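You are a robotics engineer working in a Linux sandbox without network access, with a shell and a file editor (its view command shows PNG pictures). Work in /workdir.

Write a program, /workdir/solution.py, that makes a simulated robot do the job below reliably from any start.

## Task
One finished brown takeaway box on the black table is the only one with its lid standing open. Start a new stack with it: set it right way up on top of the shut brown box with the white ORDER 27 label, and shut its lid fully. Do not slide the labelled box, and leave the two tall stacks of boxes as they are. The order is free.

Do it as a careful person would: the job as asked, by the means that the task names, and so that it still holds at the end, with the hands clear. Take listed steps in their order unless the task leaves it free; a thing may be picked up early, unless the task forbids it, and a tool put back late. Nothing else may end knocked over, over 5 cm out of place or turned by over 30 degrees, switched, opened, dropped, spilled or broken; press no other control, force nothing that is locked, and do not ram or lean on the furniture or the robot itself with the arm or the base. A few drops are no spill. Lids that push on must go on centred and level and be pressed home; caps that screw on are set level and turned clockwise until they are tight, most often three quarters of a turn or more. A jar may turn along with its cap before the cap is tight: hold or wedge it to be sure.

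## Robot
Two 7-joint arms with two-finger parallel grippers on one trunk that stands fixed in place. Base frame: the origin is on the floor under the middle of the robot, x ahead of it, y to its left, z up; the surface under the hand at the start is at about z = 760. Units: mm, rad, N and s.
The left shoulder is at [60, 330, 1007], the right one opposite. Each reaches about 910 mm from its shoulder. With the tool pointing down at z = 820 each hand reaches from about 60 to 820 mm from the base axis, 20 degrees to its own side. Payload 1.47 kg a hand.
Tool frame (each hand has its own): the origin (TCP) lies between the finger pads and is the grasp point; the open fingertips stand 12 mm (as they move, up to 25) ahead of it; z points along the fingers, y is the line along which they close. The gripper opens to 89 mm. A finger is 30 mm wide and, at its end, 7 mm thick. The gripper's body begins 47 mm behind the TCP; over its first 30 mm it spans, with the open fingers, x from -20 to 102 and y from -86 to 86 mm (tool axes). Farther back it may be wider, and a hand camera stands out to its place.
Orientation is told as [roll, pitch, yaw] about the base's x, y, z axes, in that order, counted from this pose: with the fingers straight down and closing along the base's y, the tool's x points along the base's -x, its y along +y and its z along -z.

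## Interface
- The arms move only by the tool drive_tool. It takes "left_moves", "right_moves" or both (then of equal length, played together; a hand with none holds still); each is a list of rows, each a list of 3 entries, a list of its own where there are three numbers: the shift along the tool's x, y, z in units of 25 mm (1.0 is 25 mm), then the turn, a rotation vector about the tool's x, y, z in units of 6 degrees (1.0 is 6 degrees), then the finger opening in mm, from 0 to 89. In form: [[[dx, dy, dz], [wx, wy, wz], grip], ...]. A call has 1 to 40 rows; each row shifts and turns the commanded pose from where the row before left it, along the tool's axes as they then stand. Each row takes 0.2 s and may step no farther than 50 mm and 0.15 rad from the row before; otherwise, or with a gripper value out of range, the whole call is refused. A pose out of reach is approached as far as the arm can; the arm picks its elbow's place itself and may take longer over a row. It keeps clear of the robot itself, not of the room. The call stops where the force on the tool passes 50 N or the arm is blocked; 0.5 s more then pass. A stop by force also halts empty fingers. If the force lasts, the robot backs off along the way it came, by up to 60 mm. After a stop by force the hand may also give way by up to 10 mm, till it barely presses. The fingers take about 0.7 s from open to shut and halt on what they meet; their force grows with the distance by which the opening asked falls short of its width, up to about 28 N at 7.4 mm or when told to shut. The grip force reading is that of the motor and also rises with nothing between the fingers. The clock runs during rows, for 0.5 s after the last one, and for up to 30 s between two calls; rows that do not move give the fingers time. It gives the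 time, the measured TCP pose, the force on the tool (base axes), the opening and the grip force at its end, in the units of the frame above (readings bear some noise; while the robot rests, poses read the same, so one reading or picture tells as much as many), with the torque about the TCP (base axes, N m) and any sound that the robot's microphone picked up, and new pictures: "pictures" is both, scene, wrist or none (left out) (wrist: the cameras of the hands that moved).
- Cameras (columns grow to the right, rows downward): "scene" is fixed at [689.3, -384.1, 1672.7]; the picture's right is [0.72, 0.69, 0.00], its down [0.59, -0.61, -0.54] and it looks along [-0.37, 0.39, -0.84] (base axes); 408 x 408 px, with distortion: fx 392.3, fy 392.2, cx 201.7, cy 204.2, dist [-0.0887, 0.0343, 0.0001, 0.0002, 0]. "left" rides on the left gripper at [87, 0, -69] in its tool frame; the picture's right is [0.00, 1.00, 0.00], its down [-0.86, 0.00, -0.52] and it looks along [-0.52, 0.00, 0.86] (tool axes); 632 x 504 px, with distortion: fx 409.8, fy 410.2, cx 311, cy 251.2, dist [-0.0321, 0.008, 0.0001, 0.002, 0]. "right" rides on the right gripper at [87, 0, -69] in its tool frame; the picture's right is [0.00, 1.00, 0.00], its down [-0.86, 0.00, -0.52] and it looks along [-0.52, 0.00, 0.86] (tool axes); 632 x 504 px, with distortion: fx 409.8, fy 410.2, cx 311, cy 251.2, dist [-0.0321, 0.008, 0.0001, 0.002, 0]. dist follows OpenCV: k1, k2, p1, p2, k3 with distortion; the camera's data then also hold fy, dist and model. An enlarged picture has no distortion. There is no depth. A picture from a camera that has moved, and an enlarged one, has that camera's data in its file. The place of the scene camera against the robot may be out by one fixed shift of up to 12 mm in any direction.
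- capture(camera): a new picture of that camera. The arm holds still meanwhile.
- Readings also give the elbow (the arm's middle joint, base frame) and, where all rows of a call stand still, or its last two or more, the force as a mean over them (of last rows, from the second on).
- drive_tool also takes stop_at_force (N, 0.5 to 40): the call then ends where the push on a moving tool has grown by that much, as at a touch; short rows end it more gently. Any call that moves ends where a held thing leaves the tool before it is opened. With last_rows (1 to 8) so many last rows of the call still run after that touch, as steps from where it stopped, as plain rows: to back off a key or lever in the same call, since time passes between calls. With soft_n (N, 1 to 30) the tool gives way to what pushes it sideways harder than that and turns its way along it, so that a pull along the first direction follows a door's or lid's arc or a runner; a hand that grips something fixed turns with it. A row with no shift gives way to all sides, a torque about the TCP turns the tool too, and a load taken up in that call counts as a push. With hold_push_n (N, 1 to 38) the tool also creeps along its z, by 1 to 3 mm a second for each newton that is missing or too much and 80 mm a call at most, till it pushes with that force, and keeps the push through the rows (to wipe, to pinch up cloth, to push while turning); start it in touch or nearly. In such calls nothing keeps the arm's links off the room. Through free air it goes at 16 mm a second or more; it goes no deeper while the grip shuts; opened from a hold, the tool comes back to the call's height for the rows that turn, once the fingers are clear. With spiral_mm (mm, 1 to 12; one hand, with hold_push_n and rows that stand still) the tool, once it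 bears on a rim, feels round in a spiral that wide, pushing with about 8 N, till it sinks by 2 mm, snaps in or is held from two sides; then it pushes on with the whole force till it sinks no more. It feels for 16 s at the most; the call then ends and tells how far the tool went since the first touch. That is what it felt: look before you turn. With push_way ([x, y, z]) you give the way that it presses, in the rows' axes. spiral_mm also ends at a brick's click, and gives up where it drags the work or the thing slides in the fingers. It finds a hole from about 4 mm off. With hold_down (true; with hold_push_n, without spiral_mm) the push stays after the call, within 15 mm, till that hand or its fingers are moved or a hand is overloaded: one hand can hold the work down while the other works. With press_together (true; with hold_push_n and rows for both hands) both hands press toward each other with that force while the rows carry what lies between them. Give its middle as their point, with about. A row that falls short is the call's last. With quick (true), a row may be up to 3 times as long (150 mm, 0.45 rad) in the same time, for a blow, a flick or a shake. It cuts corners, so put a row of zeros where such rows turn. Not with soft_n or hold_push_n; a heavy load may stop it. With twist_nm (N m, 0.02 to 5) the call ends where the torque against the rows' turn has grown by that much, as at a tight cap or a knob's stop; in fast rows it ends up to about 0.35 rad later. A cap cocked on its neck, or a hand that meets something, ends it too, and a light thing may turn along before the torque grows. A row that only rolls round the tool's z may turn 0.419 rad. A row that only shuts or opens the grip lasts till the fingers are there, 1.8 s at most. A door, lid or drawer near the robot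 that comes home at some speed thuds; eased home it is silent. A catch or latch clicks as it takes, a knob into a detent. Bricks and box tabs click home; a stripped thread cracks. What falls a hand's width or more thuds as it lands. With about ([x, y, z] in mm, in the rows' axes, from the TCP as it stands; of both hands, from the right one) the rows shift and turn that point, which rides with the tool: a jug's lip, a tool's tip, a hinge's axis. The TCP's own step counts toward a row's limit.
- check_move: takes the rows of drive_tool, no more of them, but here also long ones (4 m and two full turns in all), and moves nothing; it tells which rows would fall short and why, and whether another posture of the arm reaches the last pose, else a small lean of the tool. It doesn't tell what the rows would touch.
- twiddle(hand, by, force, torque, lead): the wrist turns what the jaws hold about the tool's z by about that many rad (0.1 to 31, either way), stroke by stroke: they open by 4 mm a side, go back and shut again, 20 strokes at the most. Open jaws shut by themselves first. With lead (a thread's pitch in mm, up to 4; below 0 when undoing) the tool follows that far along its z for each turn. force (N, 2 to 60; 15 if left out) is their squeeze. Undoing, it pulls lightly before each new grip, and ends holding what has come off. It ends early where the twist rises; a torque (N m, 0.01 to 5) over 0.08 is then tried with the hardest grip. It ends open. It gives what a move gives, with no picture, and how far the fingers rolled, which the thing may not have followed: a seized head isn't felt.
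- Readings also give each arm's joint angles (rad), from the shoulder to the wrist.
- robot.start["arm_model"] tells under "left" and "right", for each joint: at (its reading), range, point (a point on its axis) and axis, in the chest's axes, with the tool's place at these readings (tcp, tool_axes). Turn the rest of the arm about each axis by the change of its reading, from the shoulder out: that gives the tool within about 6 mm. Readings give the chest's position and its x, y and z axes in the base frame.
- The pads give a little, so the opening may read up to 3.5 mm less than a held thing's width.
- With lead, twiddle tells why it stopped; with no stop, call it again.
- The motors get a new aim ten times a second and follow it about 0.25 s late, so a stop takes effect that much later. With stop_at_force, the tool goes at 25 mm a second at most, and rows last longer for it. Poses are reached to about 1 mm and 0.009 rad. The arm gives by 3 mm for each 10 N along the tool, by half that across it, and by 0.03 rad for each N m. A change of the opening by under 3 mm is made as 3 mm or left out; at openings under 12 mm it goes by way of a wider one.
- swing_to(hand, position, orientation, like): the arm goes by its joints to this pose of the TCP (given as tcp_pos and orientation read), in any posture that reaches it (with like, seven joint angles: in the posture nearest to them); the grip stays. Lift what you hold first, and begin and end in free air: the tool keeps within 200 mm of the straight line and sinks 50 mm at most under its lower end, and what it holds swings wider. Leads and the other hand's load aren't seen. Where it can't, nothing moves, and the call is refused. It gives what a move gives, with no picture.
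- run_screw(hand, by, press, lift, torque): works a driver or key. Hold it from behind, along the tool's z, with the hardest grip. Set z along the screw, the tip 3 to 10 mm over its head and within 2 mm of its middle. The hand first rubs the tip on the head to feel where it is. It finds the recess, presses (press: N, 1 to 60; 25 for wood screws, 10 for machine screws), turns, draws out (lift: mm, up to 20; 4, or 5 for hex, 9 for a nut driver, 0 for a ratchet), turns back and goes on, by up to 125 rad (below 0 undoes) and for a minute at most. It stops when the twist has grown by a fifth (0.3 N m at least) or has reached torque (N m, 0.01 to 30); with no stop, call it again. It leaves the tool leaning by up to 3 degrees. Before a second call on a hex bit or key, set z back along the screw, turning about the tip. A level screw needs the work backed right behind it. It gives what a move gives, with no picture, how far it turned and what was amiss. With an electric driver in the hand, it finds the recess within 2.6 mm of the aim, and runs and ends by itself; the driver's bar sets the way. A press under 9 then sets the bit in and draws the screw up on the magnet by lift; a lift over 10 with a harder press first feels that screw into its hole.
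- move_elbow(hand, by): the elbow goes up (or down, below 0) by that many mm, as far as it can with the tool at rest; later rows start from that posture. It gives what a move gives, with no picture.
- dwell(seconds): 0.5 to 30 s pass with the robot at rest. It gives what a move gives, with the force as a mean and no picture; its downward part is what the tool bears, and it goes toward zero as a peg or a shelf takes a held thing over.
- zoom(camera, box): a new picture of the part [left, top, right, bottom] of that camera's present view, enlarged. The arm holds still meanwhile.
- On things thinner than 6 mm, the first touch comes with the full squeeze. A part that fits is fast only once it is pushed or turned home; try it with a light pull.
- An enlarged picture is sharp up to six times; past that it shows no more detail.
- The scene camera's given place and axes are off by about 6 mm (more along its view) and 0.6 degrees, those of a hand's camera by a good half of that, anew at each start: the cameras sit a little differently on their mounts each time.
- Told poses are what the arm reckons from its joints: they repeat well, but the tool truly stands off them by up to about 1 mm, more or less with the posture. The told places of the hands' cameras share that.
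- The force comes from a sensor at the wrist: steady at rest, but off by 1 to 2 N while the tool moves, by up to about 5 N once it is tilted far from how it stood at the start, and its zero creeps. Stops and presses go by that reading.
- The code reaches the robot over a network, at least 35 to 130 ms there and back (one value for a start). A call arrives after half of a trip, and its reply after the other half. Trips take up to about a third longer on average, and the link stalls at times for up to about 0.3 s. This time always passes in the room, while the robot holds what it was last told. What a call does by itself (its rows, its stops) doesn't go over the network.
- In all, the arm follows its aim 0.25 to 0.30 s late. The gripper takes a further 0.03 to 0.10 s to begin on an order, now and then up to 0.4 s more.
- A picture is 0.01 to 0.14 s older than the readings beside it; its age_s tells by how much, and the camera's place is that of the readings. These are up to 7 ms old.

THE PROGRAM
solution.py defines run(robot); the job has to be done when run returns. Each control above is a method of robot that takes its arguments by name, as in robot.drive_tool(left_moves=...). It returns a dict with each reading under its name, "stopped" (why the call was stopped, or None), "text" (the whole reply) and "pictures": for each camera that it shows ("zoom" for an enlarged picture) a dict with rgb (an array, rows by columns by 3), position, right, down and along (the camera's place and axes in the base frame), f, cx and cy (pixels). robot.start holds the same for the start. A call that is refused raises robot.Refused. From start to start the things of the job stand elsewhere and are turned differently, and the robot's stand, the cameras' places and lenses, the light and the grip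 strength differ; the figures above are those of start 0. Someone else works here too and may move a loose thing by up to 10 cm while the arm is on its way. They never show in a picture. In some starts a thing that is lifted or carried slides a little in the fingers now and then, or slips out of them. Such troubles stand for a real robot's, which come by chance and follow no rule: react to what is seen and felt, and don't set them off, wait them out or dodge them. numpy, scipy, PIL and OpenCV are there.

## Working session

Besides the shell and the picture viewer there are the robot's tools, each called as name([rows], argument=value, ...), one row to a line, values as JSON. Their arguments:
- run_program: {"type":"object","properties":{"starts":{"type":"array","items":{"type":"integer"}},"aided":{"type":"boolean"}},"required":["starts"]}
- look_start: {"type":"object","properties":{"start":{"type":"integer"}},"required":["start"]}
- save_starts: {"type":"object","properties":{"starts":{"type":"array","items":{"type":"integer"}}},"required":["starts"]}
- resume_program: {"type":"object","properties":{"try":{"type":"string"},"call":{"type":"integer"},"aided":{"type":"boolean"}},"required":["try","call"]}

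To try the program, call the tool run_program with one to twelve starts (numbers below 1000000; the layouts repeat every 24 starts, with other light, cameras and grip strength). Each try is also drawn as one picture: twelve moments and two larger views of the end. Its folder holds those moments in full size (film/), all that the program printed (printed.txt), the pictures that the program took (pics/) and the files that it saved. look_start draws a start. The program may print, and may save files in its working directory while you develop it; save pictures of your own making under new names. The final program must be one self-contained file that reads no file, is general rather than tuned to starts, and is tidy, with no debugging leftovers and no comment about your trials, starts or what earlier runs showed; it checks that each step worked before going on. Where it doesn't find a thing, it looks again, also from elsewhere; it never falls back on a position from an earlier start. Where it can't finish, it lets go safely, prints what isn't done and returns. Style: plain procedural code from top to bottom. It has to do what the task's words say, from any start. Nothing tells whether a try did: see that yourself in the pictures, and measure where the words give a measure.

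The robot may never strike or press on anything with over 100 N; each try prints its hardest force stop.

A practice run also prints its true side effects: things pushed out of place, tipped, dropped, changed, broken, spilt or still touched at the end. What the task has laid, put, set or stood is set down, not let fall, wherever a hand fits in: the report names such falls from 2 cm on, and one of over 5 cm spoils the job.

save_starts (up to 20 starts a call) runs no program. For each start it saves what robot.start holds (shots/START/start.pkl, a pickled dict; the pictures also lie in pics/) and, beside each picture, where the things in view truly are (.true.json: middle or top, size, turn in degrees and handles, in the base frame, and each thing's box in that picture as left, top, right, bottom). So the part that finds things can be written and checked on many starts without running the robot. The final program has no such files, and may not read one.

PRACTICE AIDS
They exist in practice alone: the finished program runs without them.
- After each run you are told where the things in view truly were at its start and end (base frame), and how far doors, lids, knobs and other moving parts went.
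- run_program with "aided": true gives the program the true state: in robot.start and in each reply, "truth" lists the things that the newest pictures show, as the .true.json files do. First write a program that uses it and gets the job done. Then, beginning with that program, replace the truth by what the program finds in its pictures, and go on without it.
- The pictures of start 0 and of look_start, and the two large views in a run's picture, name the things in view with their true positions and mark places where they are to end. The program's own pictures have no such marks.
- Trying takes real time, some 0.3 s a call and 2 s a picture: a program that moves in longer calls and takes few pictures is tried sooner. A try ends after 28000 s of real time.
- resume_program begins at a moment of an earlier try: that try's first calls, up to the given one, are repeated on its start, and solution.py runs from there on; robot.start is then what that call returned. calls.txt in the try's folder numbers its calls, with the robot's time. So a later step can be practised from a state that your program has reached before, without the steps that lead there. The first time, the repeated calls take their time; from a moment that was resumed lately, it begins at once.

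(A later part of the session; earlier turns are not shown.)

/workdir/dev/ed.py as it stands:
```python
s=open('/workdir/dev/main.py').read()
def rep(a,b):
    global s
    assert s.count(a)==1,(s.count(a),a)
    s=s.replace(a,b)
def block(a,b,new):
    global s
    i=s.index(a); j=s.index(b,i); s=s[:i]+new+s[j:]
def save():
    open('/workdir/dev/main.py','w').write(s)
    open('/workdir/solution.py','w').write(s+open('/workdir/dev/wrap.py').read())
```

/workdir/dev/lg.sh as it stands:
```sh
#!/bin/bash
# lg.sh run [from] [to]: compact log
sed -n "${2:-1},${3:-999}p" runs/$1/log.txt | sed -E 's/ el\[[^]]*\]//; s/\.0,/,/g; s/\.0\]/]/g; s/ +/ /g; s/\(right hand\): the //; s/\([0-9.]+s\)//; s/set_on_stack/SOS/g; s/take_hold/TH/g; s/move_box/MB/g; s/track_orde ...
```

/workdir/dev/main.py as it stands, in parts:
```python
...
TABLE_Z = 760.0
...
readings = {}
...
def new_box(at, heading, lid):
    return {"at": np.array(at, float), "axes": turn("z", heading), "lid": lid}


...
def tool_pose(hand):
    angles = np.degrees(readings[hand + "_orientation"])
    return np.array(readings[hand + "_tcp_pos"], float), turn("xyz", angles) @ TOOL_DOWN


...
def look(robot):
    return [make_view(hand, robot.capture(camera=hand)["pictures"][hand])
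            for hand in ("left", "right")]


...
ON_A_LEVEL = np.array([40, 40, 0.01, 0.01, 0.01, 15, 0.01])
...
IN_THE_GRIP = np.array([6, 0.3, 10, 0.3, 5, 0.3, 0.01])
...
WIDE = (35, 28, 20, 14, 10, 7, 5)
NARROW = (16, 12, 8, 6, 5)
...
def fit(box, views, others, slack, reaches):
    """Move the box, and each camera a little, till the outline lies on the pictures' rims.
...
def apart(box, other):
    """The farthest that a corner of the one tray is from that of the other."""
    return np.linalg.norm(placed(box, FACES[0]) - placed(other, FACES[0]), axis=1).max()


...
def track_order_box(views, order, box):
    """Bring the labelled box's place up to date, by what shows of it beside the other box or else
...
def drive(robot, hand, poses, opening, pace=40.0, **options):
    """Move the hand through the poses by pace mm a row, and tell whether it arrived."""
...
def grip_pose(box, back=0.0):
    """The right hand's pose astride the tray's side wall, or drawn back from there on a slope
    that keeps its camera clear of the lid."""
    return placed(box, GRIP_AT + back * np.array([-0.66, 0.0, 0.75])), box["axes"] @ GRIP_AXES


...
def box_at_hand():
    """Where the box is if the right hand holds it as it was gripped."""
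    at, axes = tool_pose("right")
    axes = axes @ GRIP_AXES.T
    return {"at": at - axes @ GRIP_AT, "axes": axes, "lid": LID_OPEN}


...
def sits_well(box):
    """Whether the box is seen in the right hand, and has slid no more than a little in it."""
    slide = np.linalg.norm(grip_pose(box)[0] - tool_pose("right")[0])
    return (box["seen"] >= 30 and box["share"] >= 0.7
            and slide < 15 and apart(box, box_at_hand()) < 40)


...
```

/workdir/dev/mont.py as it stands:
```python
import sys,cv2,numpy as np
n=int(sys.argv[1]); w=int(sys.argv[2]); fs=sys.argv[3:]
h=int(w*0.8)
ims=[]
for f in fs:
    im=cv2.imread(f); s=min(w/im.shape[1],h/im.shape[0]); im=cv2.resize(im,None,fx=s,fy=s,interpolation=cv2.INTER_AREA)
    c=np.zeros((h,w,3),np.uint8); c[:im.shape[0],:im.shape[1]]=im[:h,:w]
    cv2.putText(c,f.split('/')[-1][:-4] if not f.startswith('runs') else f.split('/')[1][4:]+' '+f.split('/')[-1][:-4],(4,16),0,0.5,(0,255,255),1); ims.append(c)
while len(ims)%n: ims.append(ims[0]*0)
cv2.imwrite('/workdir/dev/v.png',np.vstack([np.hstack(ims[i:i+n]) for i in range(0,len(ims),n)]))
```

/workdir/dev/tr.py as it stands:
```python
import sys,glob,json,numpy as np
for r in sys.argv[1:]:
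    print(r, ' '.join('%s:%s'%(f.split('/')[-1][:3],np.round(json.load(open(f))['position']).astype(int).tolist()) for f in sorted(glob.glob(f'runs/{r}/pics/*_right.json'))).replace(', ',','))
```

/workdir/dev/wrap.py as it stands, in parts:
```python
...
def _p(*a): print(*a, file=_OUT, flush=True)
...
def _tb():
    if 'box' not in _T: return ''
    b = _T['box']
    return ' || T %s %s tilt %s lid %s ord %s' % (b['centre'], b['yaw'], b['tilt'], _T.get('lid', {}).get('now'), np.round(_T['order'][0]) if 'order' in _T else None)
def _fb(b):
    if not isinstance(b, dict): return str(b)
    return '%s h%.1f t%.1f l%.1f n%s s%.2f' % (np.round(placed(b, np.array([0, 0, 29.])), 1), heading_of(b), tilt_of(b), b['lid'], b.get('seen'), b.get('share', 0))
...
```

View /workdir/dev/v.png

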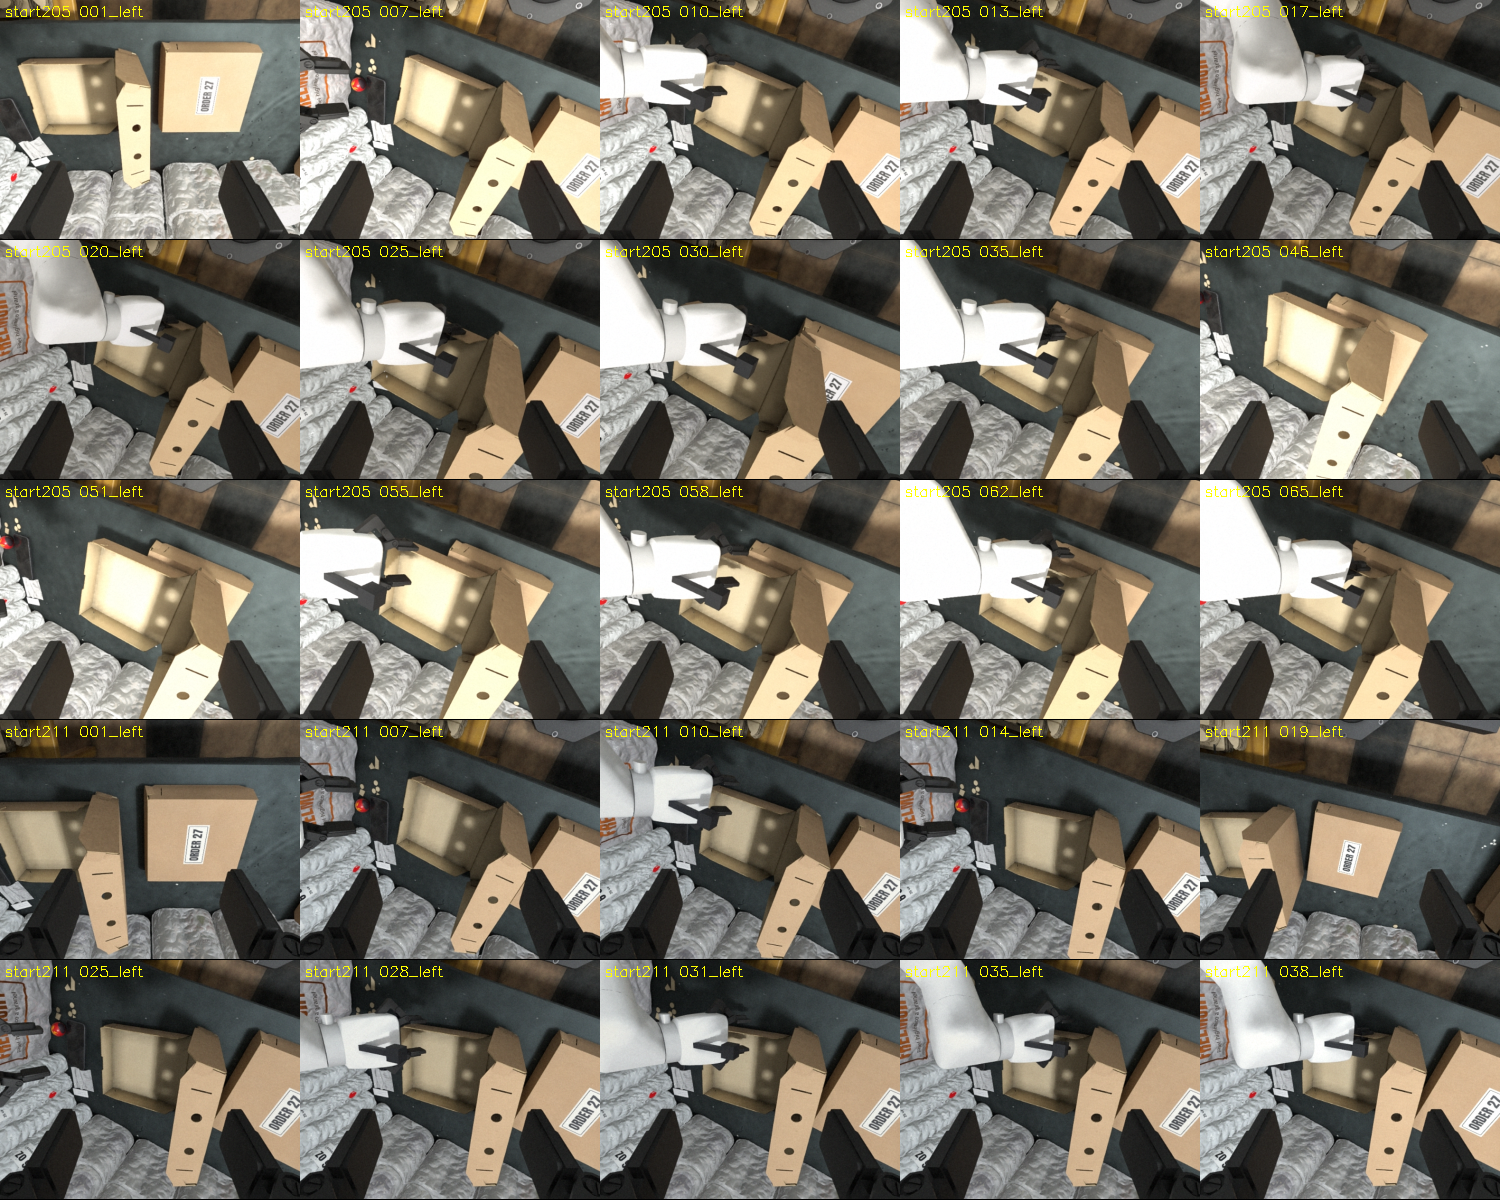

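```bash
cd /workdir; cat dev/main.py dev/wrap.py > solution.py
```

```text
(no output)
```

run_program(starts=[205], aided=true)

```text
start 205: the program ran to its end; ended at 135 s after 105 calls; force stops 0; side effects: none; picture: runs/026_start205/film.png
truly, at the start (base frame, mm): takeaway box middle [520.0, -81.0, 789.0], turned 90.0 degrees; box lid middle [520.0, 100.0, 874.0], turned to 98.0 degrees (shut 0.0, open 98.0)
truly, at the end (base frame, mm): takeaway box middle [501.0, 284.0, 853.0], turned 90.0 degrees; box lid middle [501.0, 280.0, 872.0], turned to -0.0 degrees (shut 0.0, open 98.0); box lid middle [500.0, 284.0, 808.0], turned to -0.0 degrees (shut 0.0, open 98.0)
truly, parts that move: box lid turns from 0 (shut) to 98 (open) degrees: 98 at the start, 86.6 to 98 on the way, 86.6 at the end; tray right corner tab turns from 90 (shut) to 0 (open) degrees: -0.1 at the start, -0.1 to -0.1 on the way, -0.1 at the end; tray right corner tab turns from 90 (shut) to 0 (open) degrees: -0 at the start, -0 to -0 on the way, -0 at the end; tray right corner tab turns from 90 (shut) to 0 (open) degrees: -0 at the start, -0 to -0 on the way, -0 at the end; tray right corner tab turns from 90 (shut) to 0 (open) degrees: -0 at the start, -0 to -0 on the way, -0 at the end; tray right corner tab turns from 90 (shut) to 0 (open) degrees: 0.3 at the start, 0.3 to 0.3 on the way, 0.3 at the end; tray right corner tab turns from 90 (shut) to 0 (open) degrees: 0.3 at the start, 0.3 to 0.3 on the way, 0.3 at the end; tray right corner tab turns from 90 (shut) to 0 (open) degrees: 0.3 at the start, 0.3 to 0.3 on the way, 0.3 at the end
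Done: the box stands on the labelled box with its lid shut.
```

```bash
cd /workdir; cp dev/main.py solution.py; bash dev/lg.sh 026_start205 14 46
```

```text
search_order_box<ord: None  || T [458, -95, 789] 76.0 tilt 0 lid 98.0 ord None
 ord False [502.1 276.8 789. ] h-89.9 t0.0 l0.0 n148 s0.99
 #17 l take_posts<survey t19 [ 339. 195. 1222.] w88.8 F[-0.3, 0, -0.7] J[ 0.9 -0.5 -0.4 0. -2.4]
 #18 r take_posts<survey t22 [ 339. -195. 1222.] w88.8 F[-0.7, 0.2, 0.5] J[ 1. -0.5 -0.4 -0. -2.4]
SEARCH<survey: [460.4 -97.8 789. ] h76.1 t0.0 l98.0 n311 s1.00  || T [458, -95, 789] 76.0 tilt 0 lid 98.0 ord None
 ord True [502.6 276.4 789. ] h-90.1 t0.0 l0.0 n143 s0.99
 #21 r take_posts<MB t27 [ 341. -138. 1065.] w60.1 F[-1.4, -0.4, 0.5] J[ 0.6 -0.8 -0.2 0.3 -1. ]
 #22 l take_posts<MB t28 [ 293. 46. 1170.] w88.8 F[0.1, -0.3, -0.3] J[ 0.9 -0.6 -0.1 0.2 -2.1]
 #23 r elbow [ -76. -425. 1254.] J[ 0.6 -0.8 -0.2 2.5 0.3 1.1 -1. ] 
refit<TH: [457.9 -98.2 789. ] h76.0 t0.0 l98.0 n271 s0.98  || T [458, -95, 789] 76.0 tilt 0 lid 98.0 ord None
 #26 r TH<MB t32 [349. -98. 891.] w60.1 F[-1.6, -0.5, 0.8] J[ 0.8 -0.4 -0.2 0.7 -1.3]
refit<TH: [458.9 -97.8 789. ] h75.9 t0.0 l98.0 n164 s0.99  || T [458, -95, 789] 76.0 tilt 0 lid 98.0 ord None
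 #29 r TH<MB t34 [360. -60. 845.] w60.1 F[-1, -0.6, 0.7] J[ 1.1 -0.2 -0.3 1.1 -1.6]
refit<TH: [459. -98. 789.] h76.0 t0.0 l98.0 n150 s0.99  || T [458, -95, 789] 76.0 tilt 0 lid 98.0 ord None
 #32 r TH<MB t37 [368. -22. 800.] w60.1 F[-1.3, -0.8, 0.8] J[ 1.1 0.1 -0.3 1.5 -1.9]
refit<TH: [459.4 -98.3 789. ] h76.1 t0.0 l98.0 n146 s0.99  || T [458, -95, 789] 76.0 tilt 0 lid 98.0 ord [500. 280.]
 #35 r set_fingers<TH t39 [368. -22. 800.] w2.0 F[-1.6, -0.5, 0.9] J[ 1.1 0.1 -0.3 1.5 -1.9]
fit<SOS: [457.9 -98.4 788.5] h75.9 t0.2 l98.2 n137 s0.98  || T [459, -95, 789] 76.0 tilt 0 lid 98.0 ord [500. 280.]
 #38 r carry<SOS t40 [367. -22. 825.] w2.0 F[-1.4, -0.1, -0.1] J[ 1.1 0. -0.3 1.3 -1.7]
 #39 r carry<SOS t42 [368. -22. 896.] w2.0 F[-1.2, -0.5, -0.1] J[ 1. -0.2 -0.3 0.7 -1.2]
fit<SOS: [458.3 -97.2 882.7] h76.0 t4.3 l98.0 n99 s0.98  || T [459, -95, 883] 76.0 tilt 5 lid 98.0 ord [500. 280.]
search_order_box<ord: None  || T [459, -95, 883] 76.0 tilt 5 lid 98.0 ord [500. 280.]
 ord False [502.6 276.4 789. ] h-90.1 t0.0 l0.0 n143 s0.99
 #42 l SOS<MB t45 [ 306. 171. 1171.] w88.8 F[-0.2, -0.4, -0.7] J[ 0.8 -0.8 -0.3 0.1 -2.3]
 #43 r carry<SOS t49 [366. 74. 900.] w0.0 F[-2.2, -0.5, 0.7] 10 held thing left the tool; the commanded J[ 1.1 0. -0.2 1. -1.5]
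 #44 r set_fingers<let_go t51 [367. 74. 901.] w55.2 F[-2.4, -0.4, 0.8] J[ 1.1 0. -0.2 1. -1.5]
 #45 r let_go<MB t53 [366. 74. 863.] w55.2 F[-2.3, -0.5, 1.1] J[ 1.1 0.1 -0.2 1.2 -1.7]
 #46 r let_go<MB t56 [365. -63. 896.] w55.2 F[-2.6, -0.5, 0.9] J[ 0.9 -0.3 -0.3 0.8 -1.7]
 #47 r let_go<MB t58 [ 365. -61. 1097.] w60.1 F[-2.6, -0.3, 0.9] J[ 0.7 -0.5 -0.2 0.5 -1.2]
 #48 l MB t60 [ 321. 294. 1171.] w88.8 F[0.3, -0.2, -0.5] J[ 0.8 -0.9 -0.5 -0. -2.5]
SEARCH<survey: [467.9 -0.7 810.9] h88.8 t10.6 l86.6 n230 s0.99  || T [469, 2, 811] 89.0 tilt 11 lid 86.6 ord [500. 280.]
 ord True [502.6 279.7 789. ] h-89.9 t0.0 l0.0 n78 s1.00
 #51 r take_posts<MB t62 [ 361. -84. 1082.] w60.1 F[-3.1, -0.9, 1.2] J[ 0.7 -0.6 -0.3 0.5 -1.3]
```

```bash
cd /workdir; sed -n '30,48p' runs/025_start205/calls.txt | tr '\n' ';'; cat > dev/e7.py <<'E'

def do_job(robot):
    order = new_box([502.1, 276.8, TABLE_Z], -89.9, 0.0)
    _p(readings['right_tcp_pos'], readings['right_orientation'], readings['right_width'], readings['right_ft_force'], readings.get('stopped'))
    views = look(robot)
    box = fit(box_at_hand(), views, [order], IN_THE_GRIP, WIDE)
    _p('hand', _fb(box_at_hand())); _p('fit', _fb(box), _tb())
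    _p(track_order_box(views, order, box), sits_well(box), np.linalg.norm(grip_pose(box)[0] - tool_pose("right")[0]), apart(box, box_at_hand()))
    _p('again', _fb(fit(order, views, [box], ON_A_LEVEL, NARROW)))
E
cat dev/main.py dev/wrap.py dev/e7.py > solution.py
```

```text
30 34.6 s capture;31 34.7 s capture;32 35.8 s drive_tool;33 36.9 s drive_tool;34 38.5 s drive_tool;35 40.5 s drive_tool;36 43.9 s drive_tool;37 45.9 s drive_tool;38 46.9 s drive_tool;39 46.9 s capture;40 47.0 s capture;41 48.7 s drive_tool;42 49.7 s drive_tool;43 50.6 s move_elbow;44 50.6 s capture;45 50.7 s capture;46 52.8 s drive_tool;47 52.8 s capture;48 52.9 s capture;
```

resume_program(try="025_start205", call=34, aided=true)

```text
start 205: the program ran to its end; ended at 39 s after 2 calls; force stops 0; side effects: none; picture: runs/027_start205/film.png
truly, at the start (base frame, mm): takeaway box middle [520.0, -81.0, 789.0], turned 90.0 degrees; box lid middle [520.0, 100.0, 874.0], turned to 98.0 degrees (shut 0.0, open 98.0)
truly, at the end (base frame, mm): takeaway box middle [508.0, 164.0, 853.0], turned 90.0 degrees; box lid middle [507.0, 344.0, 939.0], turned to 98.0 degrees (shut 0.0, open 98.0); box lid middle [500.0, 284.0, 808.0], turned to -0.0 degrees (shut 0.0, open 98.0)
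truly, parts that move: box lid turns from 0 (shut) to 98 (open) degrees: 98 at the start, 98 to 98 on the way, 98 at the end; box lid turns from 0 (shut) to 98 (open) degrees: 98 at the start, 98 to 98 on the way, 98 at the end; box lid turns from 0 (shut) to 98 (open) degrees: -0 at the start, -0 to -0 on the way, -0 at the end; tray right corner tab turns from 90 (shut) to 0 (open) degrees: -0.1 at the start, -0.1 to -0.1 on the way, -0.1 at the end; tray right corner tab turns from 90 (shut) to 0 (open) degrees: -0 at the start, -0 to -0 on the way, -0 at the end; tray right corner tab turns from 90 (shut) to 0 (open) degrees: -0 at the start, -0 to -0 on the way, -0 at the end; tray right corner tab turns from 90 (shut) to 0 (open) degrees: -0 at the start, -0 to -0 on the way, -0 at the end; tray right corner tab turns from 90 (shut) to 0 (open) degrees: 0.3 at the start, 0.3 to 0.3 on the way, 0.3 at the end
Done: the box stands on the labelled box with its lid shut.
```

```bash
cd /workdir; cp dev/main.py solution.py; cat runs/027_start205/log.txt
```

```text
[402.7, 212.1, 896.6] [0.0, 0.53, -1.567] 55.2 [-2.1, -0.7, 0.6] None
hand [508.9 160.6 885.3] h90.2 t0.4 l98.0 nNone s0.00
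fit [508.9 161.3 861.9] h90.3 t0.4 l98.0 n74 s0.99  || T [508.0, 164.0, 853.0] 90.0 tilt 0 lid 98.0 ord [500. 280.]
  ord True [501.6 279.6 789. ] h-90.4 t0.0 l0.0 n74 s0.99
True False 24.060630217754223 24.997514263565943
again [501.7 279.6 789. ] h-90.4 t0.0 l0.0 n74 s0.99
```

```bash
cd /workdir; cat dev/main.py dev/wrap.py dev/e7.py > solution.py
```

```text
(no output)
```

resume_program(try="025_start205", call=29, aided=true)

```text
start 205: the program ran to its end; ended at 35 s after 2 calls; force stops 0; side effects: near box is still touched; picture: runs/028_start205/film.png
truly, at the start (base frame, mm): takeaway box middle [520.0, -81.0, 789.0], turned 90.0 degrees; box lid middle [520.0, 100.0, 874.0], turned to 98.0 degrees (shut 0.0, open 98.0)
truly, at the end (base frame, mm): takeaway box middle [508.0, 164.0, 853.0], turned 90.0 degrees; box lid middle [507.0, 344.0, 939.0], turned to 98.0 degrees (shut 0.0, open 98.0); box lid middle [500.0, 284.0, 808.0], turned to -0.0 degrees (shut 0.0, open 98.0)
truly, parts that move: box lid turns from 0 (shut) to 98 (open) degrees: 98 at the start, 98 to 98 on the way, 98 at the end; box lid turns from 0 (shut) to 98 (open) degrees: 98 at the start, 98 to 98 on the way, 98 at the end; box lid turns from 0 (shut) to 98 (open) degrees: -0 at the start, -0 to -0 on the way, -0 at the end; tray right corner tab turns from 90 (shut) to 0 (open) degrees: -0.1 at the start, -0.1 to -0.1 on the way, -0.1 at the end; tray right corner tab turns from 90 (shut) to 0 (open) degrees: -0 at the start, -0 to -0 on the way, -0 at the end; tray right corner tab turns from 90 (shut) to 0 (open) degrees: -0 at the start, -0 to -0 on the way, -0 at the end; tray right corner tab turns from 90 (shut) to 0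 (open) degrees: -0 at the start, -0 to -0 on the way, -0 at the end; tray right corner tab turns from 90 (shut) to 0 (open) degrees: 0.3 at the start, 0.3 to 0.3 on the way, 0.3 at the end
Done: the box stands on the labelled box with its lid shut.
```

```bash
cd /workdir; cp dev/main.py solution.py; cat runs/028_start205/log.txt; sed -n '535,550p' solution.py
```

```text
[401.6, 212.1, 897.0] [0.004, 0.529, -1.567] 2.0 [-2.1, -0.6, 0.8] None
hand [507.7 160.3 886.1] h90.1 t0.4 l98.0 nNone s0.00
fit [507.8 161.4 861.9] h90.2 t0.3 l98.0 n74 s1.00  || T [508.0, 164.0, 853.0] 90.0 tilt 0 lid 98.0 ord [500. 280.]
  ord True [501.6 278.5 789. ] h-90.4 t0.0 l0.0 n71 s0.99
True False 24.682048181884774 25.3578557747586
again [501.5 278.8 789. ] h-90.2 t0.0 l0.0 n71 s0.99
    if is_seen(box) and apart(box, before) < 15:
        set_fingers(robot, "right", 0)
    return is_holding()


def carry(robot, box, goal, pace=10.0, **options):
    """Move the hand so that the box in it, which is now at box, comes to the goal."""
    if is_holding():
        at, axes = tool_pose("right")
        swing = goal["axes"] @ box["axes"].T
        drive(robot, "right", [(goal["at"] + swing @ (at - box["at"]), swing @ axes)], 0, pace, **options)


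def lower(robot, floor):
    """Lower the held box till it is felt to land, twice at one height.  Tells whether it was."""
    at, axes = tool_pose("right")
```

```bash
cd /workdir; python - <<'E'
import sys; sys.path.insert(0,'dev')
from ed import *
rep('''        drive(robot, "right", [(goal["at"] + swing @ (at - box["at"]), swing @ axes)], 0, pace, **options)
''','''        pose = goal["at"] + swing @ (at - box["at"]), swing @ axes
        drive(robot, "right", [pose], 0, pace, **options)
''')
save()
E
cp dev/main.py solution.py; python - <<'E'
import ast,re
s=open('/workdir/solution.py').read(); t=ast.parse(s)
names=[n.name for n in t.body if isinstance(n,(ast.FunctionDef,ast.ClassDef))]+[x.id for n in t.body if isinstance(n,ast.Assign) for g in n.targets for x in ast.walk(g) if isinstance(x,ast.Name)]
print('unused:',[n for n in names if len(re.findall(r'\b'+n+r'\b',s))<2], 'longest line', max(map(len,s.split('\n'))))
E
md5sum solution.py
```

```text
unused: ['run'] longest line 105
5f80827e6b66a4c787f0676c7547eee7  solution.py
```

run_program(starts=[212,213,214,215,216,217,218,219,220,221,222,223])

```text
start 212: the program ran to its end; ended at 83 s after 57 calls; force stops 0; side effects: none; picture: runs/029_start212/film.png
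truly, at the start (base frame, mm): takeaway box middle [470.0, -81.0, 789.0], turned 90.0 degrees; box lid middle [470.0, 100.0, 874.0], turned to 98.0 degrees (shut 0.0, open 98.0); box lid middle [450.0, 284.0, 808.0], turned to -0.0 degrees (shut 0.0, open 98.0); sleeve of 6 oz foam cups middle [659.0, -378.0, 975.0], turned -90.0 degrees
truly, at the end (base frame, mm): takeaway box middle [451.0, 286.0, 853.0], turned 90.0 degrees; box lid middle [451.0, 282.0, 872.0], turned to -0.0 degrees (shut 0.0, open 98.0); box lid middle [450.0, 284.0, 808.0], turned to -0.0 degrees (shut 0.0, open 98.0); box lid middle [405.0, 850.0, 1065.0], turned to -0.0 degrees (shut 0.0, open 98.0)
truly, parts that move: box lid turns from 0 (shut) to 98 (open) degrees: 98 at the start, 98 to 98 on the way, 98 at the end; box lid turns from 0 (shut) to 98 (open) degrees: -0 at the start, -0 to -0 on the way, -0 at the end; box lid turns from 0 (shut) to 98 (open) degrees: 98 at the start, 98 to 98 on the way, 98 at the end; tray right corner tab turns from 90 (shut) to 0 (open) degrees: -0.1 at the start, -0.1 to -0.1 on the way, -0.1 at the end; tray right corner tab turns from 90 (shut) to 0 (open) degrees: -0 at the start, -0 to -0 on the way, -0 at the end; tray right corner tab turns from 90 (shut) to 0 (open) degrees: -0 at the start, -0 to -0 on the way, -0 at the end; tray right corner tab turns from 90 (shut) to 0 (open) degrees: -0 at the start, -0 to -0 on the way, -0 at the end; tray right corner tab turns from 90 (shut) to 0 (open) degrees: 0.3 at the start, 0.3 to 0.3 on the way, 0.3 at the end
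Done: the box stands on the labelled box with its lid shut.

start 213: the program ran to its end; ended at 83 s after 57 calls; force stops 0; side effects: none; picture: runs/029_start213/film.png
truly, at the start (base frame, mm): takeaway box middle [570.0, -181.0, 789.0], turned 90.0 degrees; order box middle [550.0, 180.0, 789.0], turned -90.0 degrees; box lid middle [570.0, 0.0, 874.0], turned to 98.0 degrees (shut 0.0, open 98.0); box lid middle [550.0, 184.0, 808.0], turned to -0.0 degrees (shut 0.0, open 98.0)
truly, at the end (base frame, mm): takeaway box middle [549.0, 183.0, 853.0], turned 89.0 degrees; box lid middle [549.0, 180.0, 872.0], turned to -0.0 degrees (shut 0.0, open 98.0); box lid middle [550.0, 184.0, 808.0], turned to -0.0 degrees (shut 0.0, open 98.0)
truly, parts that move: box lid turns from 0 (shut) to 98 (open) degrees: 98 at the start, 98 to 98 on the way, 98 at the end; box lid turns from 0 (shut) to 98 (open) degrees: -0 at the start, -0 to -0 on the way, -0 at the end; box lid turns from 0 (shut) to 98 (open) degrees: 98 at the start, 98 to 98 on the way, 98 at the end; tray right corner tab turns from 90 (shut) to 0 (open) degrees: -0.1 at the start, -0.1 to -0.1 on the way, -0.1 at the end; tray right corner tab turns from 90 (shut) to 0 (open) degrees: -0 at the start, -0 to -0 on the way, -0 at the end; tray right corner tab turns from 90 (shut) to 0 (open) degrees: -0 at the start, -0 to -0 on the way, -0 at the end; tray right corner tab turns from 90 (shut) to 0 (open) degrees: 0.3 at the start, 0.3 to 0.3 on the way, 0.3 at the end; tray right corner tab turns from 90 (shut) to 0 (open) degrees: -0 at the start, -0 to -0 on the way, -0 at the end
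Done: the box stands on the labelled box with its lid shut.

start 214: the program ran to its end; ended at 87 s after 59 calls; force stops 0; side effects: none; picture: runs/029_start214/film.png
truly, at the start (base frame, mm): takeaway box middle [520.0, -181.0, 789.0], turned 90.0 degrees; box lid middle [520.0, 0.0, 874.0], turned to 98.0 degrees (shut 0.0, open 98.0); box lid middle [500.0, 184.0, 808.0], turned to -0.0 degrees (shut 0.0, open 98.0); cardboard scrap middle [431.0, -460.0, 761.0], turned -90.0 degrees; sleeve of 6 oz foam cups middle [709.0, -478.0, 975.0], turned -90.0 degrees; cardboard disc middle [490.0, -446.0, 761.0], turned -90.0 degrees; cardboard disc middle [506.0, -436.0, 761.0], turned -90.0 degrees; cardboard scrap middle [522.0, -432.0, 761.0], turned -90.0 degrees; cardboard disc middle [518.0, -450.0, 761.0], turned -90.0 degrees
truly, at the end (base frame, mm): takeaway box middle [502.0, 180.0, 853.0], turned 89.0 degrees; box lid middle [502.0, 176.0, 872.0], turned to -0.0 degrees (shut 0.0, open 98.0); box lid middle [500.0, 184.0, 808.0], turned to -0.0 degrees (shut 0.0, open 98.0)
truly, parts that move: box lid turns from 0 (shut) to 98 (open) degrees: 98 at the start, 98 to 98 on the way, 98 at the end; box lid turns from 0 (shut) to 98 (open) degrees: -0 at the start, -0 to -0 on the way, -0 at the end; box lid turns from 0 (shut) to 98 (open) degrees: 98 at the start, 98 to 98 on the way, 98 at the end; tray right corner tab turns from 90 (shut) to 0 (open) degrees: -0.1 at the start, -0.1 to -0.1 on the way, -0.1 at the end; tray right corner tab turns from 90 (shut) to 0 (open) degrees: -0 at the start, -0 to -0 on the way, -0 at the end; tray right corner tab turns from 90 (shut) to 0 (open) degrees: -0 at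 the start, -0 to -0 on the way, -0 at the end; tray right corner tab turns from 90 (shut) to 0 (open) degrees: 0.3 at the start, 0.3 to 0.3 on the way, 0.3 at the end; tray right corner tab turns from 90 (shut) to 0 (open) degrees: -0 at the start, -0 to -0 on the way, -0 at the end
Done: the box stands on the labelled box with its lid shut.

start 215: the program ran to its end; ended at 87 s after 57 calls; force stops 0; side effects: none; picture: runs/029_start215/film.png
truly, at the start (base frame, mm): takeaway box middle [570.0, -181.0, 789.0], turned 90.0 degrees; box lid middle [570.0, 0.0, 874.0], turned to 98.0 degrees (shut 0.0, open 98.0); box lid middle [550.0, 184.0, 808.0], turned to -0.0 degrees (shut 0.0, open 98.0)
truly, at the end (base frame, mm): takeaway box middle [549.0, 185.0, 853.0], turned 90.0 degrees; box lid middle [549.0, 181.0, 872.0], turned to -0.0 degrees (shut 0.0, open 98.0); box lid middle [550.0, 184.0, 808.0], turned to -0.0 degrees (shut 0.0, open 98.0); box lid middle [504.0, 750.0, 1065.0], turned to -0.0 degrees (shut 0.0, open 98.0)
truly, parts that move: box lid turns from 0 (shut) to 98 (open) degrees: 98 at the start, 98 to 98 on the way, 98 at the end; box lid turns from 0 (shut) to 98 (open) degrees: -0 at the start, -0 to -0 on the way, -0 at the end; box lid turns from 0 (shut) to 98 (open) degrees: 98 at the start, 98 to 98 on the way, 98 at the end; tray right corner tab turns from 90 (shut) to 0 (open) degrees: -0.1 at the start, -0.1 to -0.1 on the way, -0.1 at the end; tray right corner tab turns from 90 (shut) to 0 (open) degrees: -0 at the start, -0 to -0 on the way, -0 at the end; tray right corner tab turns from 90 (shut) to 0 (open) degrees: -0 at the start, -0 to -0 on the way, -0 at the end; tray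 right corner tab turns from 90 (shut) to 0 (open) degrees: 0.3 at the start, 0.3 to 0.3 on the way, 0.3 at the end; tray right corner tab turns from 90 (shut) to 0 (open) degrees: -0 at the start, -0 to -0 on the way, -0 at the end
Done: the box stands on the labelled box with its lid shut.

start 216: the program ran to its end; ended at 88 s after 57 calls; force stops 0; side effects: none; picture: runs/029_start216/film.png
truly, at the start (base frame, mm): takeaway box middle [470.0, -131.0, 789.0], turned 90.0 degrees; order box middle [450.0, 230.0, 789.0], turned -90.0 degrees; box lid middle [470.0, 50.0, 874.0], turned to 98.0 degrees (shut 0.0, open 98.0); kitchen roll pack middle [800.0, 250.0, 1260.0], turned -90.0 degrees; box lid middle [450.0, 234.0, 808.0], turned to -0.0 degrees (shut 0.0, open 98.0)
truly, at the end (base frame, mm): takeaway box middle [451.0, 236.0, 853.0], turned 90.0 degrees; order box middle [450.0, 230.0, 789.0], turned -90.0 degrees; box lid middle [451.0, 233.0, 872.0], turned to -0.0 degrees (shut 0.0, open 98.0); box lid middle [450.0, 234.0, 808.0], turned to -0.0 degrees (shut 0.0, open 98.0)
truly, parts that move: box lid turns from 0 (shut) to 98 (open) degrees: 98 at the start, 98 to 98 on the way, 98 at the end; box lid turns from 0 (shut) to 98 (open) degrees: -0 at the start, -0 to -0 on the way, -0 at the end; box lid turns from 0 (shut) to 98 (open) degrees: 98 at the start, 98 to 98 on the way, 98 at the end; tray right corner tab turns from 90 (shut) to 0 (open) degrees: -0.1 at the start, -0.1 to -0.1 on the way, -0.1 at the end; tray right corner tab turns from 90 (shut) to 0 (open) degrees: -0 at the start, -0 to -0 on the way, -0 at the end; tray right corner tab turns from 90 (shut) to 0 (open) degrees: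 -0 at the start, -0 to -0 on the way, -0 at the end; tray right corner tab turns from 90 (shut) to 0 (open) degrees: -0 at the start, -0 to -0 on the way, -0 at the end; tray right corner tab turns from 90 (shut) to 0 (open) degrees: 0.3 at the start, 0.3 to 0.3 on the way, 0.3 at the end
Done: the box stands on the labelled box with its lid shut.

start 217: the program ran to its end; ended at 83 s after 57 calls; force stops 0; side effects: none; picture: runs/029_start217/film.png
truly, at the start (base frame, mm): takeaway box middle [570.0, -181.0, 789.0], turned 90.0 degrees; order box middle [550.0, 180.0, 789.0], turned -90.0 degrees; box lid middle [570.0, 0.0, 874.0], turned to 98.0 degrees (shut 0.0, open 98.0); box lid middle [550.0, 184.0, 808.0], turned to -0.0 degrees (shut 0.0, open 98.0)
truly, at the end (base frame, mm): takeaway box middle [550.0, 184.0, 853.0], turned 89.0 degrees; box lid middle [550.0, 180.0, 872.0], turned to -0.0 degrees (shut 0.0, open 98.0); box lid middle [550.0, 184.0, 808.0], turned to -0.0 degrees (shut 0.0, open 98.0)
truly, parts that move: box lid turns from 0 (shut) to 98 (open) degrees: 98 at the start, 98 to 98 on the way, 98 at the end; box lid turns from 0 (shut) to 98 (open) degrees: -0 at the start, -0 to -0 on the way, -0 at the end; box lid turns from 0 (shut) to 98 (open) degrees: 98 at the start, 98 to 98 on the way, 98 at the end; tray right corner tab turns from 90 (shut) to 0 (open) degrees: -0.1 at the start, -0.1 to -0.1 on the way, -0.1 at the end; tray right corner tab turns from 90 (shut) to 0 (open) degrees: -0 at the start, -0 to -0 on the way, -0 at the end; tray right corner tab turns from 90 (shut) to 0 (open) degrees: -0 at the start, -0 to -0 on the way, -0 at the end; tray right corner tab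 turns from 90 (shut) to 0 (open) degrees: -0 at the start, -0 to -0 on the way, -0 at the end; tray right corner tab turns from 90 (shut) to 0 (open) degrees: 0.3 at the start, 0.3 to 0.3 on the way, 0.3 at the end
Done: the box stands on the labelled box with its lid shut.

start 218: the program ran to its end; ended at 86 s after 57 calls; force stops 0; side effects: none; picture: runs/029_start218/film.png
truly, at the start (base frame, mm): takeaway box middle [520.0, -81.0, 789.0], turned 90.0 degrees; box lid middle [520.0, 100.0, 874.0], turned to 98.0 degrees (shut 0.0, open 98.0); box lid middle [523.0, 253.0, 808.0], turned to -0.0 degrees (shut 0.0, open 98.0)
truly, at the end (base frame, mm): takeaway box middle [521.0, 249.0, 853.0], turned 86.0 degrees; order box middle [523.0, 256.0, 789.0], turned 87.0 degrees; box lid middle [521.0, 245.0, 872.0], turned to -0.0 degrees (shut 0.0, open 98.0); box lid middle [523.0, 253.0, 808.0], turned to -0.0 degrees (shut 0.0, open 98.0)
truly, parts that move: box lid turns from 0 (shut) to 98 (open) degrees: 98 at the start, 98 to 98 on the way, 98 at the end; box lid turns from 0 (shut) to 98 (open) degrees: -0 at the start, -0 to -0 on the way, -0 at the end; box lid turns from 0 (shut) to 98 (open) degrees: 98 at the start, 98 to 98 on the way, 98 at the end; tray right corner tab turns from 90 (shut) to 0 (open) degrees: -0.1 at the start, -0.1 to -0.1 on the way, -0.1 at the end; tray right corner tab turns from 90 (shut) to 0 (open) degrees: -0 at the start, -0 to -0 on the way, -0 at the end; tray right corner tab turns from 90 (shut) to 0 (open) degrees: -0 at the start, -0 to -0 on the way, -0 at the end; tray right corner tab turns from 90 (shut) to 0 (open) degrees: 0.3 at the start, 0.3 to 0.3 on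 the way, 0.3 at the end; tray right corner tab turns from 90 (shut) to 0 (open) degrees: -0 at the start, -0 to -0 on the way, -0 at the end
Done: the box stands on the labelled box with its lid shut.

start 219: the program ran to its end; ended at 86 s after 57 calls; force stops 0; side effects: none; picture: runs/029_start219/film.png
truly, at the start (base frame, mm): takeaway box middle [570.0, -131.0, 789.0], turned 90.0 degrees; order box middle [550.0, 230.0, 789.0], turned -90.0 degrees; box lid middle [570.0, 50.0, 874.0], turned to 98.0 degrees (shut 0.0, open 98.0); box lid middle [550.0, 234.0, 808.0], turned to -0.0 degrees (shut 0.0, open 98.0)
truly, at the end (base frame, mm): takeaway box middle [549.0, 235.0, 853.0], turned 90.0 degrees; order box middle [550.0, 230.0, 789.0], turned -90.0 degrees; box lid middle [549.0, 231.0, 872.0], turned to -0.0 degrees (shut 0.0, open 98.0); box lid middle [550.0, 234.0, 808.0], turned to -0.0 degrees (shut 0.0, open 98.0)
truly, parts that move: box lid turns from 0 (shut) to 98 (open) degrees: 98 at the start, 98 to 98 on the way, 98 at the end; box lid turns from 0 (shut) to 98 (open) degrees: -0 at the start, -0 to -0 on the way, -0 at the end; box lid turns from 0 (shut) to 98 (open) degrees: 98 at the start, 98 to 98 on the way, 98 at the end; tray right corner tab turns from 90 (shut) to 0 (open) degrees: -0.1 at the start, -0.1 to -0.1 on the way, -0.1 at the end; tray right corner tab turns from 90 (shut) to 0 (open) degrees: -0 at the start, -0 to -0 on the way, -0 at the end; tray right corner tab turns from 90 (shut) to 0 (open) degrees: -0 at the start, -0 to -0 on the way, -0 at the end; tray right corner tab turns from 90 (shut) to 0 (open) degrees: 0.3 at the start, 0.3 to 0.3 on the way, 0.3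 at the end; tray right corner tab turns from 90 (shut) to 0 (open) degrees: -0 at the start, -0 to -0 on the way, -0 at the end
Done: the box stands on the labelled box with its lid shut.

start 220: the program ran to its end; ended at 98 s after 71 calls; force stops 0; side effects: none; picture: runs/029_start220/film.png
truly, at the start (base frame, mm): takeaway box middle [520.0, -181.0, 789.0], turned 90.0 degrees; box lid middle [520.0, 0.0, 874.0], turned to 98.0 degrees (shut 0.0, open 98.0); box lid middle [500.0, 184.0, 808.0], turned to -0.0 degrees (shut 0.0, open 98.0)
truly, at the end (base frame, mm): takeaway box middle [500.0, 185.0, 853.0], turned 90.0 degrees; box lid middle [500.0, 181.0, 872.0], turned to -0.0 degrees (shut 0.0, open 98.0); box lid middle [500.0, 184.0, 808.0], turned to -0.0 degrees (shut 0.0, open 98.0)
truly, parts that move: box lid turns from 0 (shut) to 98 (open) degrees: 98 at the start, 98 to 98 on the way, 98 at the end; box lid turns from 0 (shut) to 98 (open) degrees: -0 at the start, -0 to -0 on the way, -0 at the end; box lid turns from 0 (shut) to 98 (open) degrees: 98 at the start, 98 to 98 on the way, 98 at the end; tray right corner tab turns from 90 (shut) to 0 (open) degrees: -0.1 at the start, -0.1 to -0.1 on the way, -0.1 at the end; tray right corner tab turns from 90 (shut) to 0 (open) degrees: -0 at the start, -0 to -0 on the way, -0 at the end; tray right corner tab turns from 90 (shut) to 0 (open) degrees: -0 at the start, -0 to -0 on the way, -0 at the end; tray right corner tab turns from 90 (shut) to 0 (open) degrees: -0 at the start, -0 to -0 on the way, -0 at the end; tray right corner tab turns from 90 (shut) to 0 (open) degrees: 0.3 at the start, 0.3 to 0.3 on the way, 0.3 at the end
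Done: the box stands on the labelled box with its lid shut.

start 221: the program ran to its end; ended at 82 s after 57 calls; force stops 0; side effects: none; picture: runs/029_start221/film.png
truly, at the start (base frame, mm): takeaway box middle [520.0, -81.0, 789.0], turned 90.0 degrees; box lid middle [520.0, 100.0, 874.0], turned to 98.0 degrees (shut 0.0, open 98.0); cardboard scrap middle [431.0, -360.0, 761.0], turned -90.0 degrees; box lid middle [500.0, 284.0, 808.0], turned to -0.0 degrees (shut 0.0, open 98.0); sleeve of 6 oz foam cups middle [709.0, -378.0, 975.0], turned -90.0 degrees
truly, at the end (base frame, mm): takeaway box middle [500.0, 285.0, 853.0], turned 90.0 degrees; box lid middle [500.0, 281.0, 872.0], turned to -0.0 degrees (shut 0.0, open 98.0); box lid middle [500.0, 284.0, 808.0], turned to -0.0 degrees (shut 0.0, open 98.0)
truly, parts that move: box lid turns from 0 (shut) to 98 (open) degrees: 98 at the start, 98 to 98 on the way, 98 at the end; box lid turns from 0 (shut) to 98 (open) degrees: -0 at the start, -0 to -0 on the way, -0 at the end; box lid turns from 0 (shut) to 98 (open) degrees: 98 at the start, 98 to 98 on the way, 98 at the end; tray right corner tab turns from 90 (shut) to 0 (open) degrees: -0.1 at the start, -0.1 to -0.1 on the way, -0.1 at the end; tray right corner tab turns from 90 (shut) to 0 (open) degrees: -0 at the start, -0 to -0 on the way, -0 at the end; tray right corner tab turns from 90 (shut) to 0 (open) degrees: -0 at the start, -0 to -0 on the way, -0 at the end; tray right corner tab turns from 90 (shut) to 0 (open) degrees: -0 at the start, -0 to -0 on the way, -0 at the end; tray right corner tab turns from 90 (shut) to 0 (open) degrees: 0.3 at the start, 0.3 to 0.3 on the way, 0.3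 at the end
Done: the box stands on the labelled box with its lid shut.

start 222: the program ran to its end; ended at 88 s after 57 calls; force stops 0; side effects: none; picture: runs/029_start222/film.png
truly, at the start (base frame, mm): takeaway box middle [570.0, -131.0, 789.0], turned 90.0 degrees; order box middle [550.0, 230.0, 789.0], turned -90.0 degrees; box lid middle [570.0, 50.0, 874.0], turned to 98.0 degrees (shut 0.0, open 98.0); box lid middle [550.0, 234.0, 808.0], turned to -0.0 degrees (shut 0.0, open 98.0)
truly, at the end (base frame, mm): takeaway box middle [550.0, 234.0, 853.0], turned 90.0 degrees; box lid middle [550.0, 230.0, 872.0], turned to -0.0 degrees (shut 0.0, open 98.0); box lid middle [550.0, 234.0, 808.0], turned to -0.0 degrees (shut 0.0, open 98.0)
truly, parts that move: box lid turns from 0 (shut) to 98 (open) degrees: 98 at the start, 98 to 98 on the way, 98 at the end; box lid turns from 0 (shut) to 98 (open) degrees: -0 at the start, -0 to -0 on the way, -0 at the end; box lid turns from 0 (shut) to 98 (open) degrees: 98 at the start, 98 to 98 on the way, 98 at the end; tray right corner tab turns from 90 (shut) to 0 (open) degrees: -0.1 at the start, -0.1 to -0.1 on the way, -0.1 at the end; tray right corner tab turns from 90 (shut) to 0 (open) degrees: -0 at the start, -0 to -0 on the way, -0 at the end; tray right corner tab turns from 90 (shut) to 0 (open) degrees: -0 at the start, -0 to -0 on the way, -0 at the end; tray right corner tab turns from 90 (shut) to 0 (open) degrees: -0 at the start, -0 to -0 on the way, -0 at the end; tray right corner tab turns from 90 (shut) to 0 (open) degrees: 0.3 at the start, 0.3 to 0.3 on the way, 0.3 at the end
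Done: the box stands on the labelled box with its lid shut.

start 223: the program ran to its end; ended at 40 s after 33 calls; force stops 0; side effects: none; picture: runs/029_start223/film.png
truly, at the start (base frame, mm): takeaway box middle [470.0, -131.0, 789.0], turned 90.0 degrees; order box middle [450.0, 230.0, 789.0], turned -90.0 degrees; box lid middle [470.0, 50.0, 874.0], turned to 98.0 degrees (shut 0.0, open 98.0); box lid middle [450.0, 234.0, 808.0], turned to -0.0 degrees (shut 0.0, open 98.0)
truly, at the end (base frame, mm): takeaway box middle [468.0, -132.0, 789.0], turned 90.0 degrees; order box middle [450.0, 230.0, 789.0], turned -90.0 degrees; box lid middle [467.0, 48.0, 874.0], turned to 98.0 degrees (shut 0.0, open 98.0); sleeve of 6 oz foam cups middle [659.0, -428.0, 975.0], turned -90.0 degrees; cardboard scrap middle [381.0, -410.0, 761.0], turned -90.0 degrees; box lid middle [450.0, 234.0, 808.0], turned to -0.0 degrees (shut 0.0, open 98.0); cardboard disc middle [440.0, -396.0, 761.0], turned -90.0 degrees; cardboard disc middle [456.0, -386.0, 761.0], turned -90.0 degrees
truly, parts that move: box lid turns from 0 (shut) to 98 (open) degrees: 98 at the start, 98 to 98 on the way, 98 at the end; box lid turns from 0 (shut) to 98 (open) degrees: -0 at the start, -0 to -0 on the way, -0 at the end; box lid turns from 0 (shut) to 98 (open) degrees: 98 at the start, 98 to 98 on the way, 98 at the end; tray right corner tab turns from 90 (shut) to 0 (open) degrees: -0.1 at the start, -0.1 to -0.1 on the way, -0.1 at the end; tray right corner tab turns from 90 (shut) to 0 (open) degrees: -0 at the start, -0 to -0 on the way, -0 at the end; tray right corner tab turns from 90 (shut) to 0 (open) degrees: -0 at the start, -0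 to -0 on the way, -0 at the end; tray right corner tab turns from 90 (shut) to 0 (open) degrees: -0 at the start, -0 to -0 on the way, -0 at the end; tray right corner tab turns from 90 (shut) to 0 (open) degrees: 0.3 at the start, 0.3 to 0.3 on the way, 0.3 at the end
Not done: the box is not stacked and shut; its lid has fallen over the wall by which I carry it
```

```bash
cd /workdir; cat runs/029_start223/calls.txt | tr '\n' ';'; echo; python dev/tr.py 029_start223 029_start220; python dev/mont.py 4 380 $(ls runs/029_start223/pics/*.png | grep -v '/000_' | tail -8)
```

```text
1 0.1 s capture;2 0.1 s capture;3 5.2 s drive_tool;4 6.8 s drive_tool;5 7.9 s move_elbow;6 7.9 s capture;7 8.0 s capture;8 10.1 s drive_tool;9 10.1 s capture;10 10.2 s capture;11 11.7 s drive_tool;12 11.8 s capture;13 11.9 s capture;14 15.0 s drive_tool;15 15.0 s capture;16 15.1 s capture;17 16.8 s drive_tool;18 16.8 s capture;19 16.9 s capture;20 18.2 s drive_tool;21 20.3 s drive_tool;22 20.4 s capture;23 20.4 s capture;24 27.2 s drive_tool;25 28.2 s drive_tool;26 29.6 s drive_tool;27 30.3 s drive_tool;28 33.7 s drive_tool;29 35.6 s drive_tool;30 36.4 s drive_tool;31 39.3 s drive_tool;32 39.4 s capture;33 39.5 s capture;
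029_start223 000:[268,-165,1247] 002:[268,-165,1247] 008:[362,-155,1167] 011:[361,-118,993] 015:[362,-78,947] 018:[362,-39,903] 022:[362,-39,903] 026:[360,-40,998] 039:[261,-392,1253]
029_start220 000:[209,-256,1259] 002:[210,-256,1259] 008:[413,-210,1168] 012:[412,-171,992] 015:[412,-131,948] 019:[413,-212,1169] 025:[517,-226,1168] 028:[502,-188,993] 031:[488,-152,948] 035:[475,-115,903] 038:[475,-115,903] 043:[475,-116,999] 048:[466,43,999] 053:[431,151,1006] 058:[396,260,1013] 072:[250,-83,1254] 077:[250,-83,1254] 086:[250,-83,1254]
```

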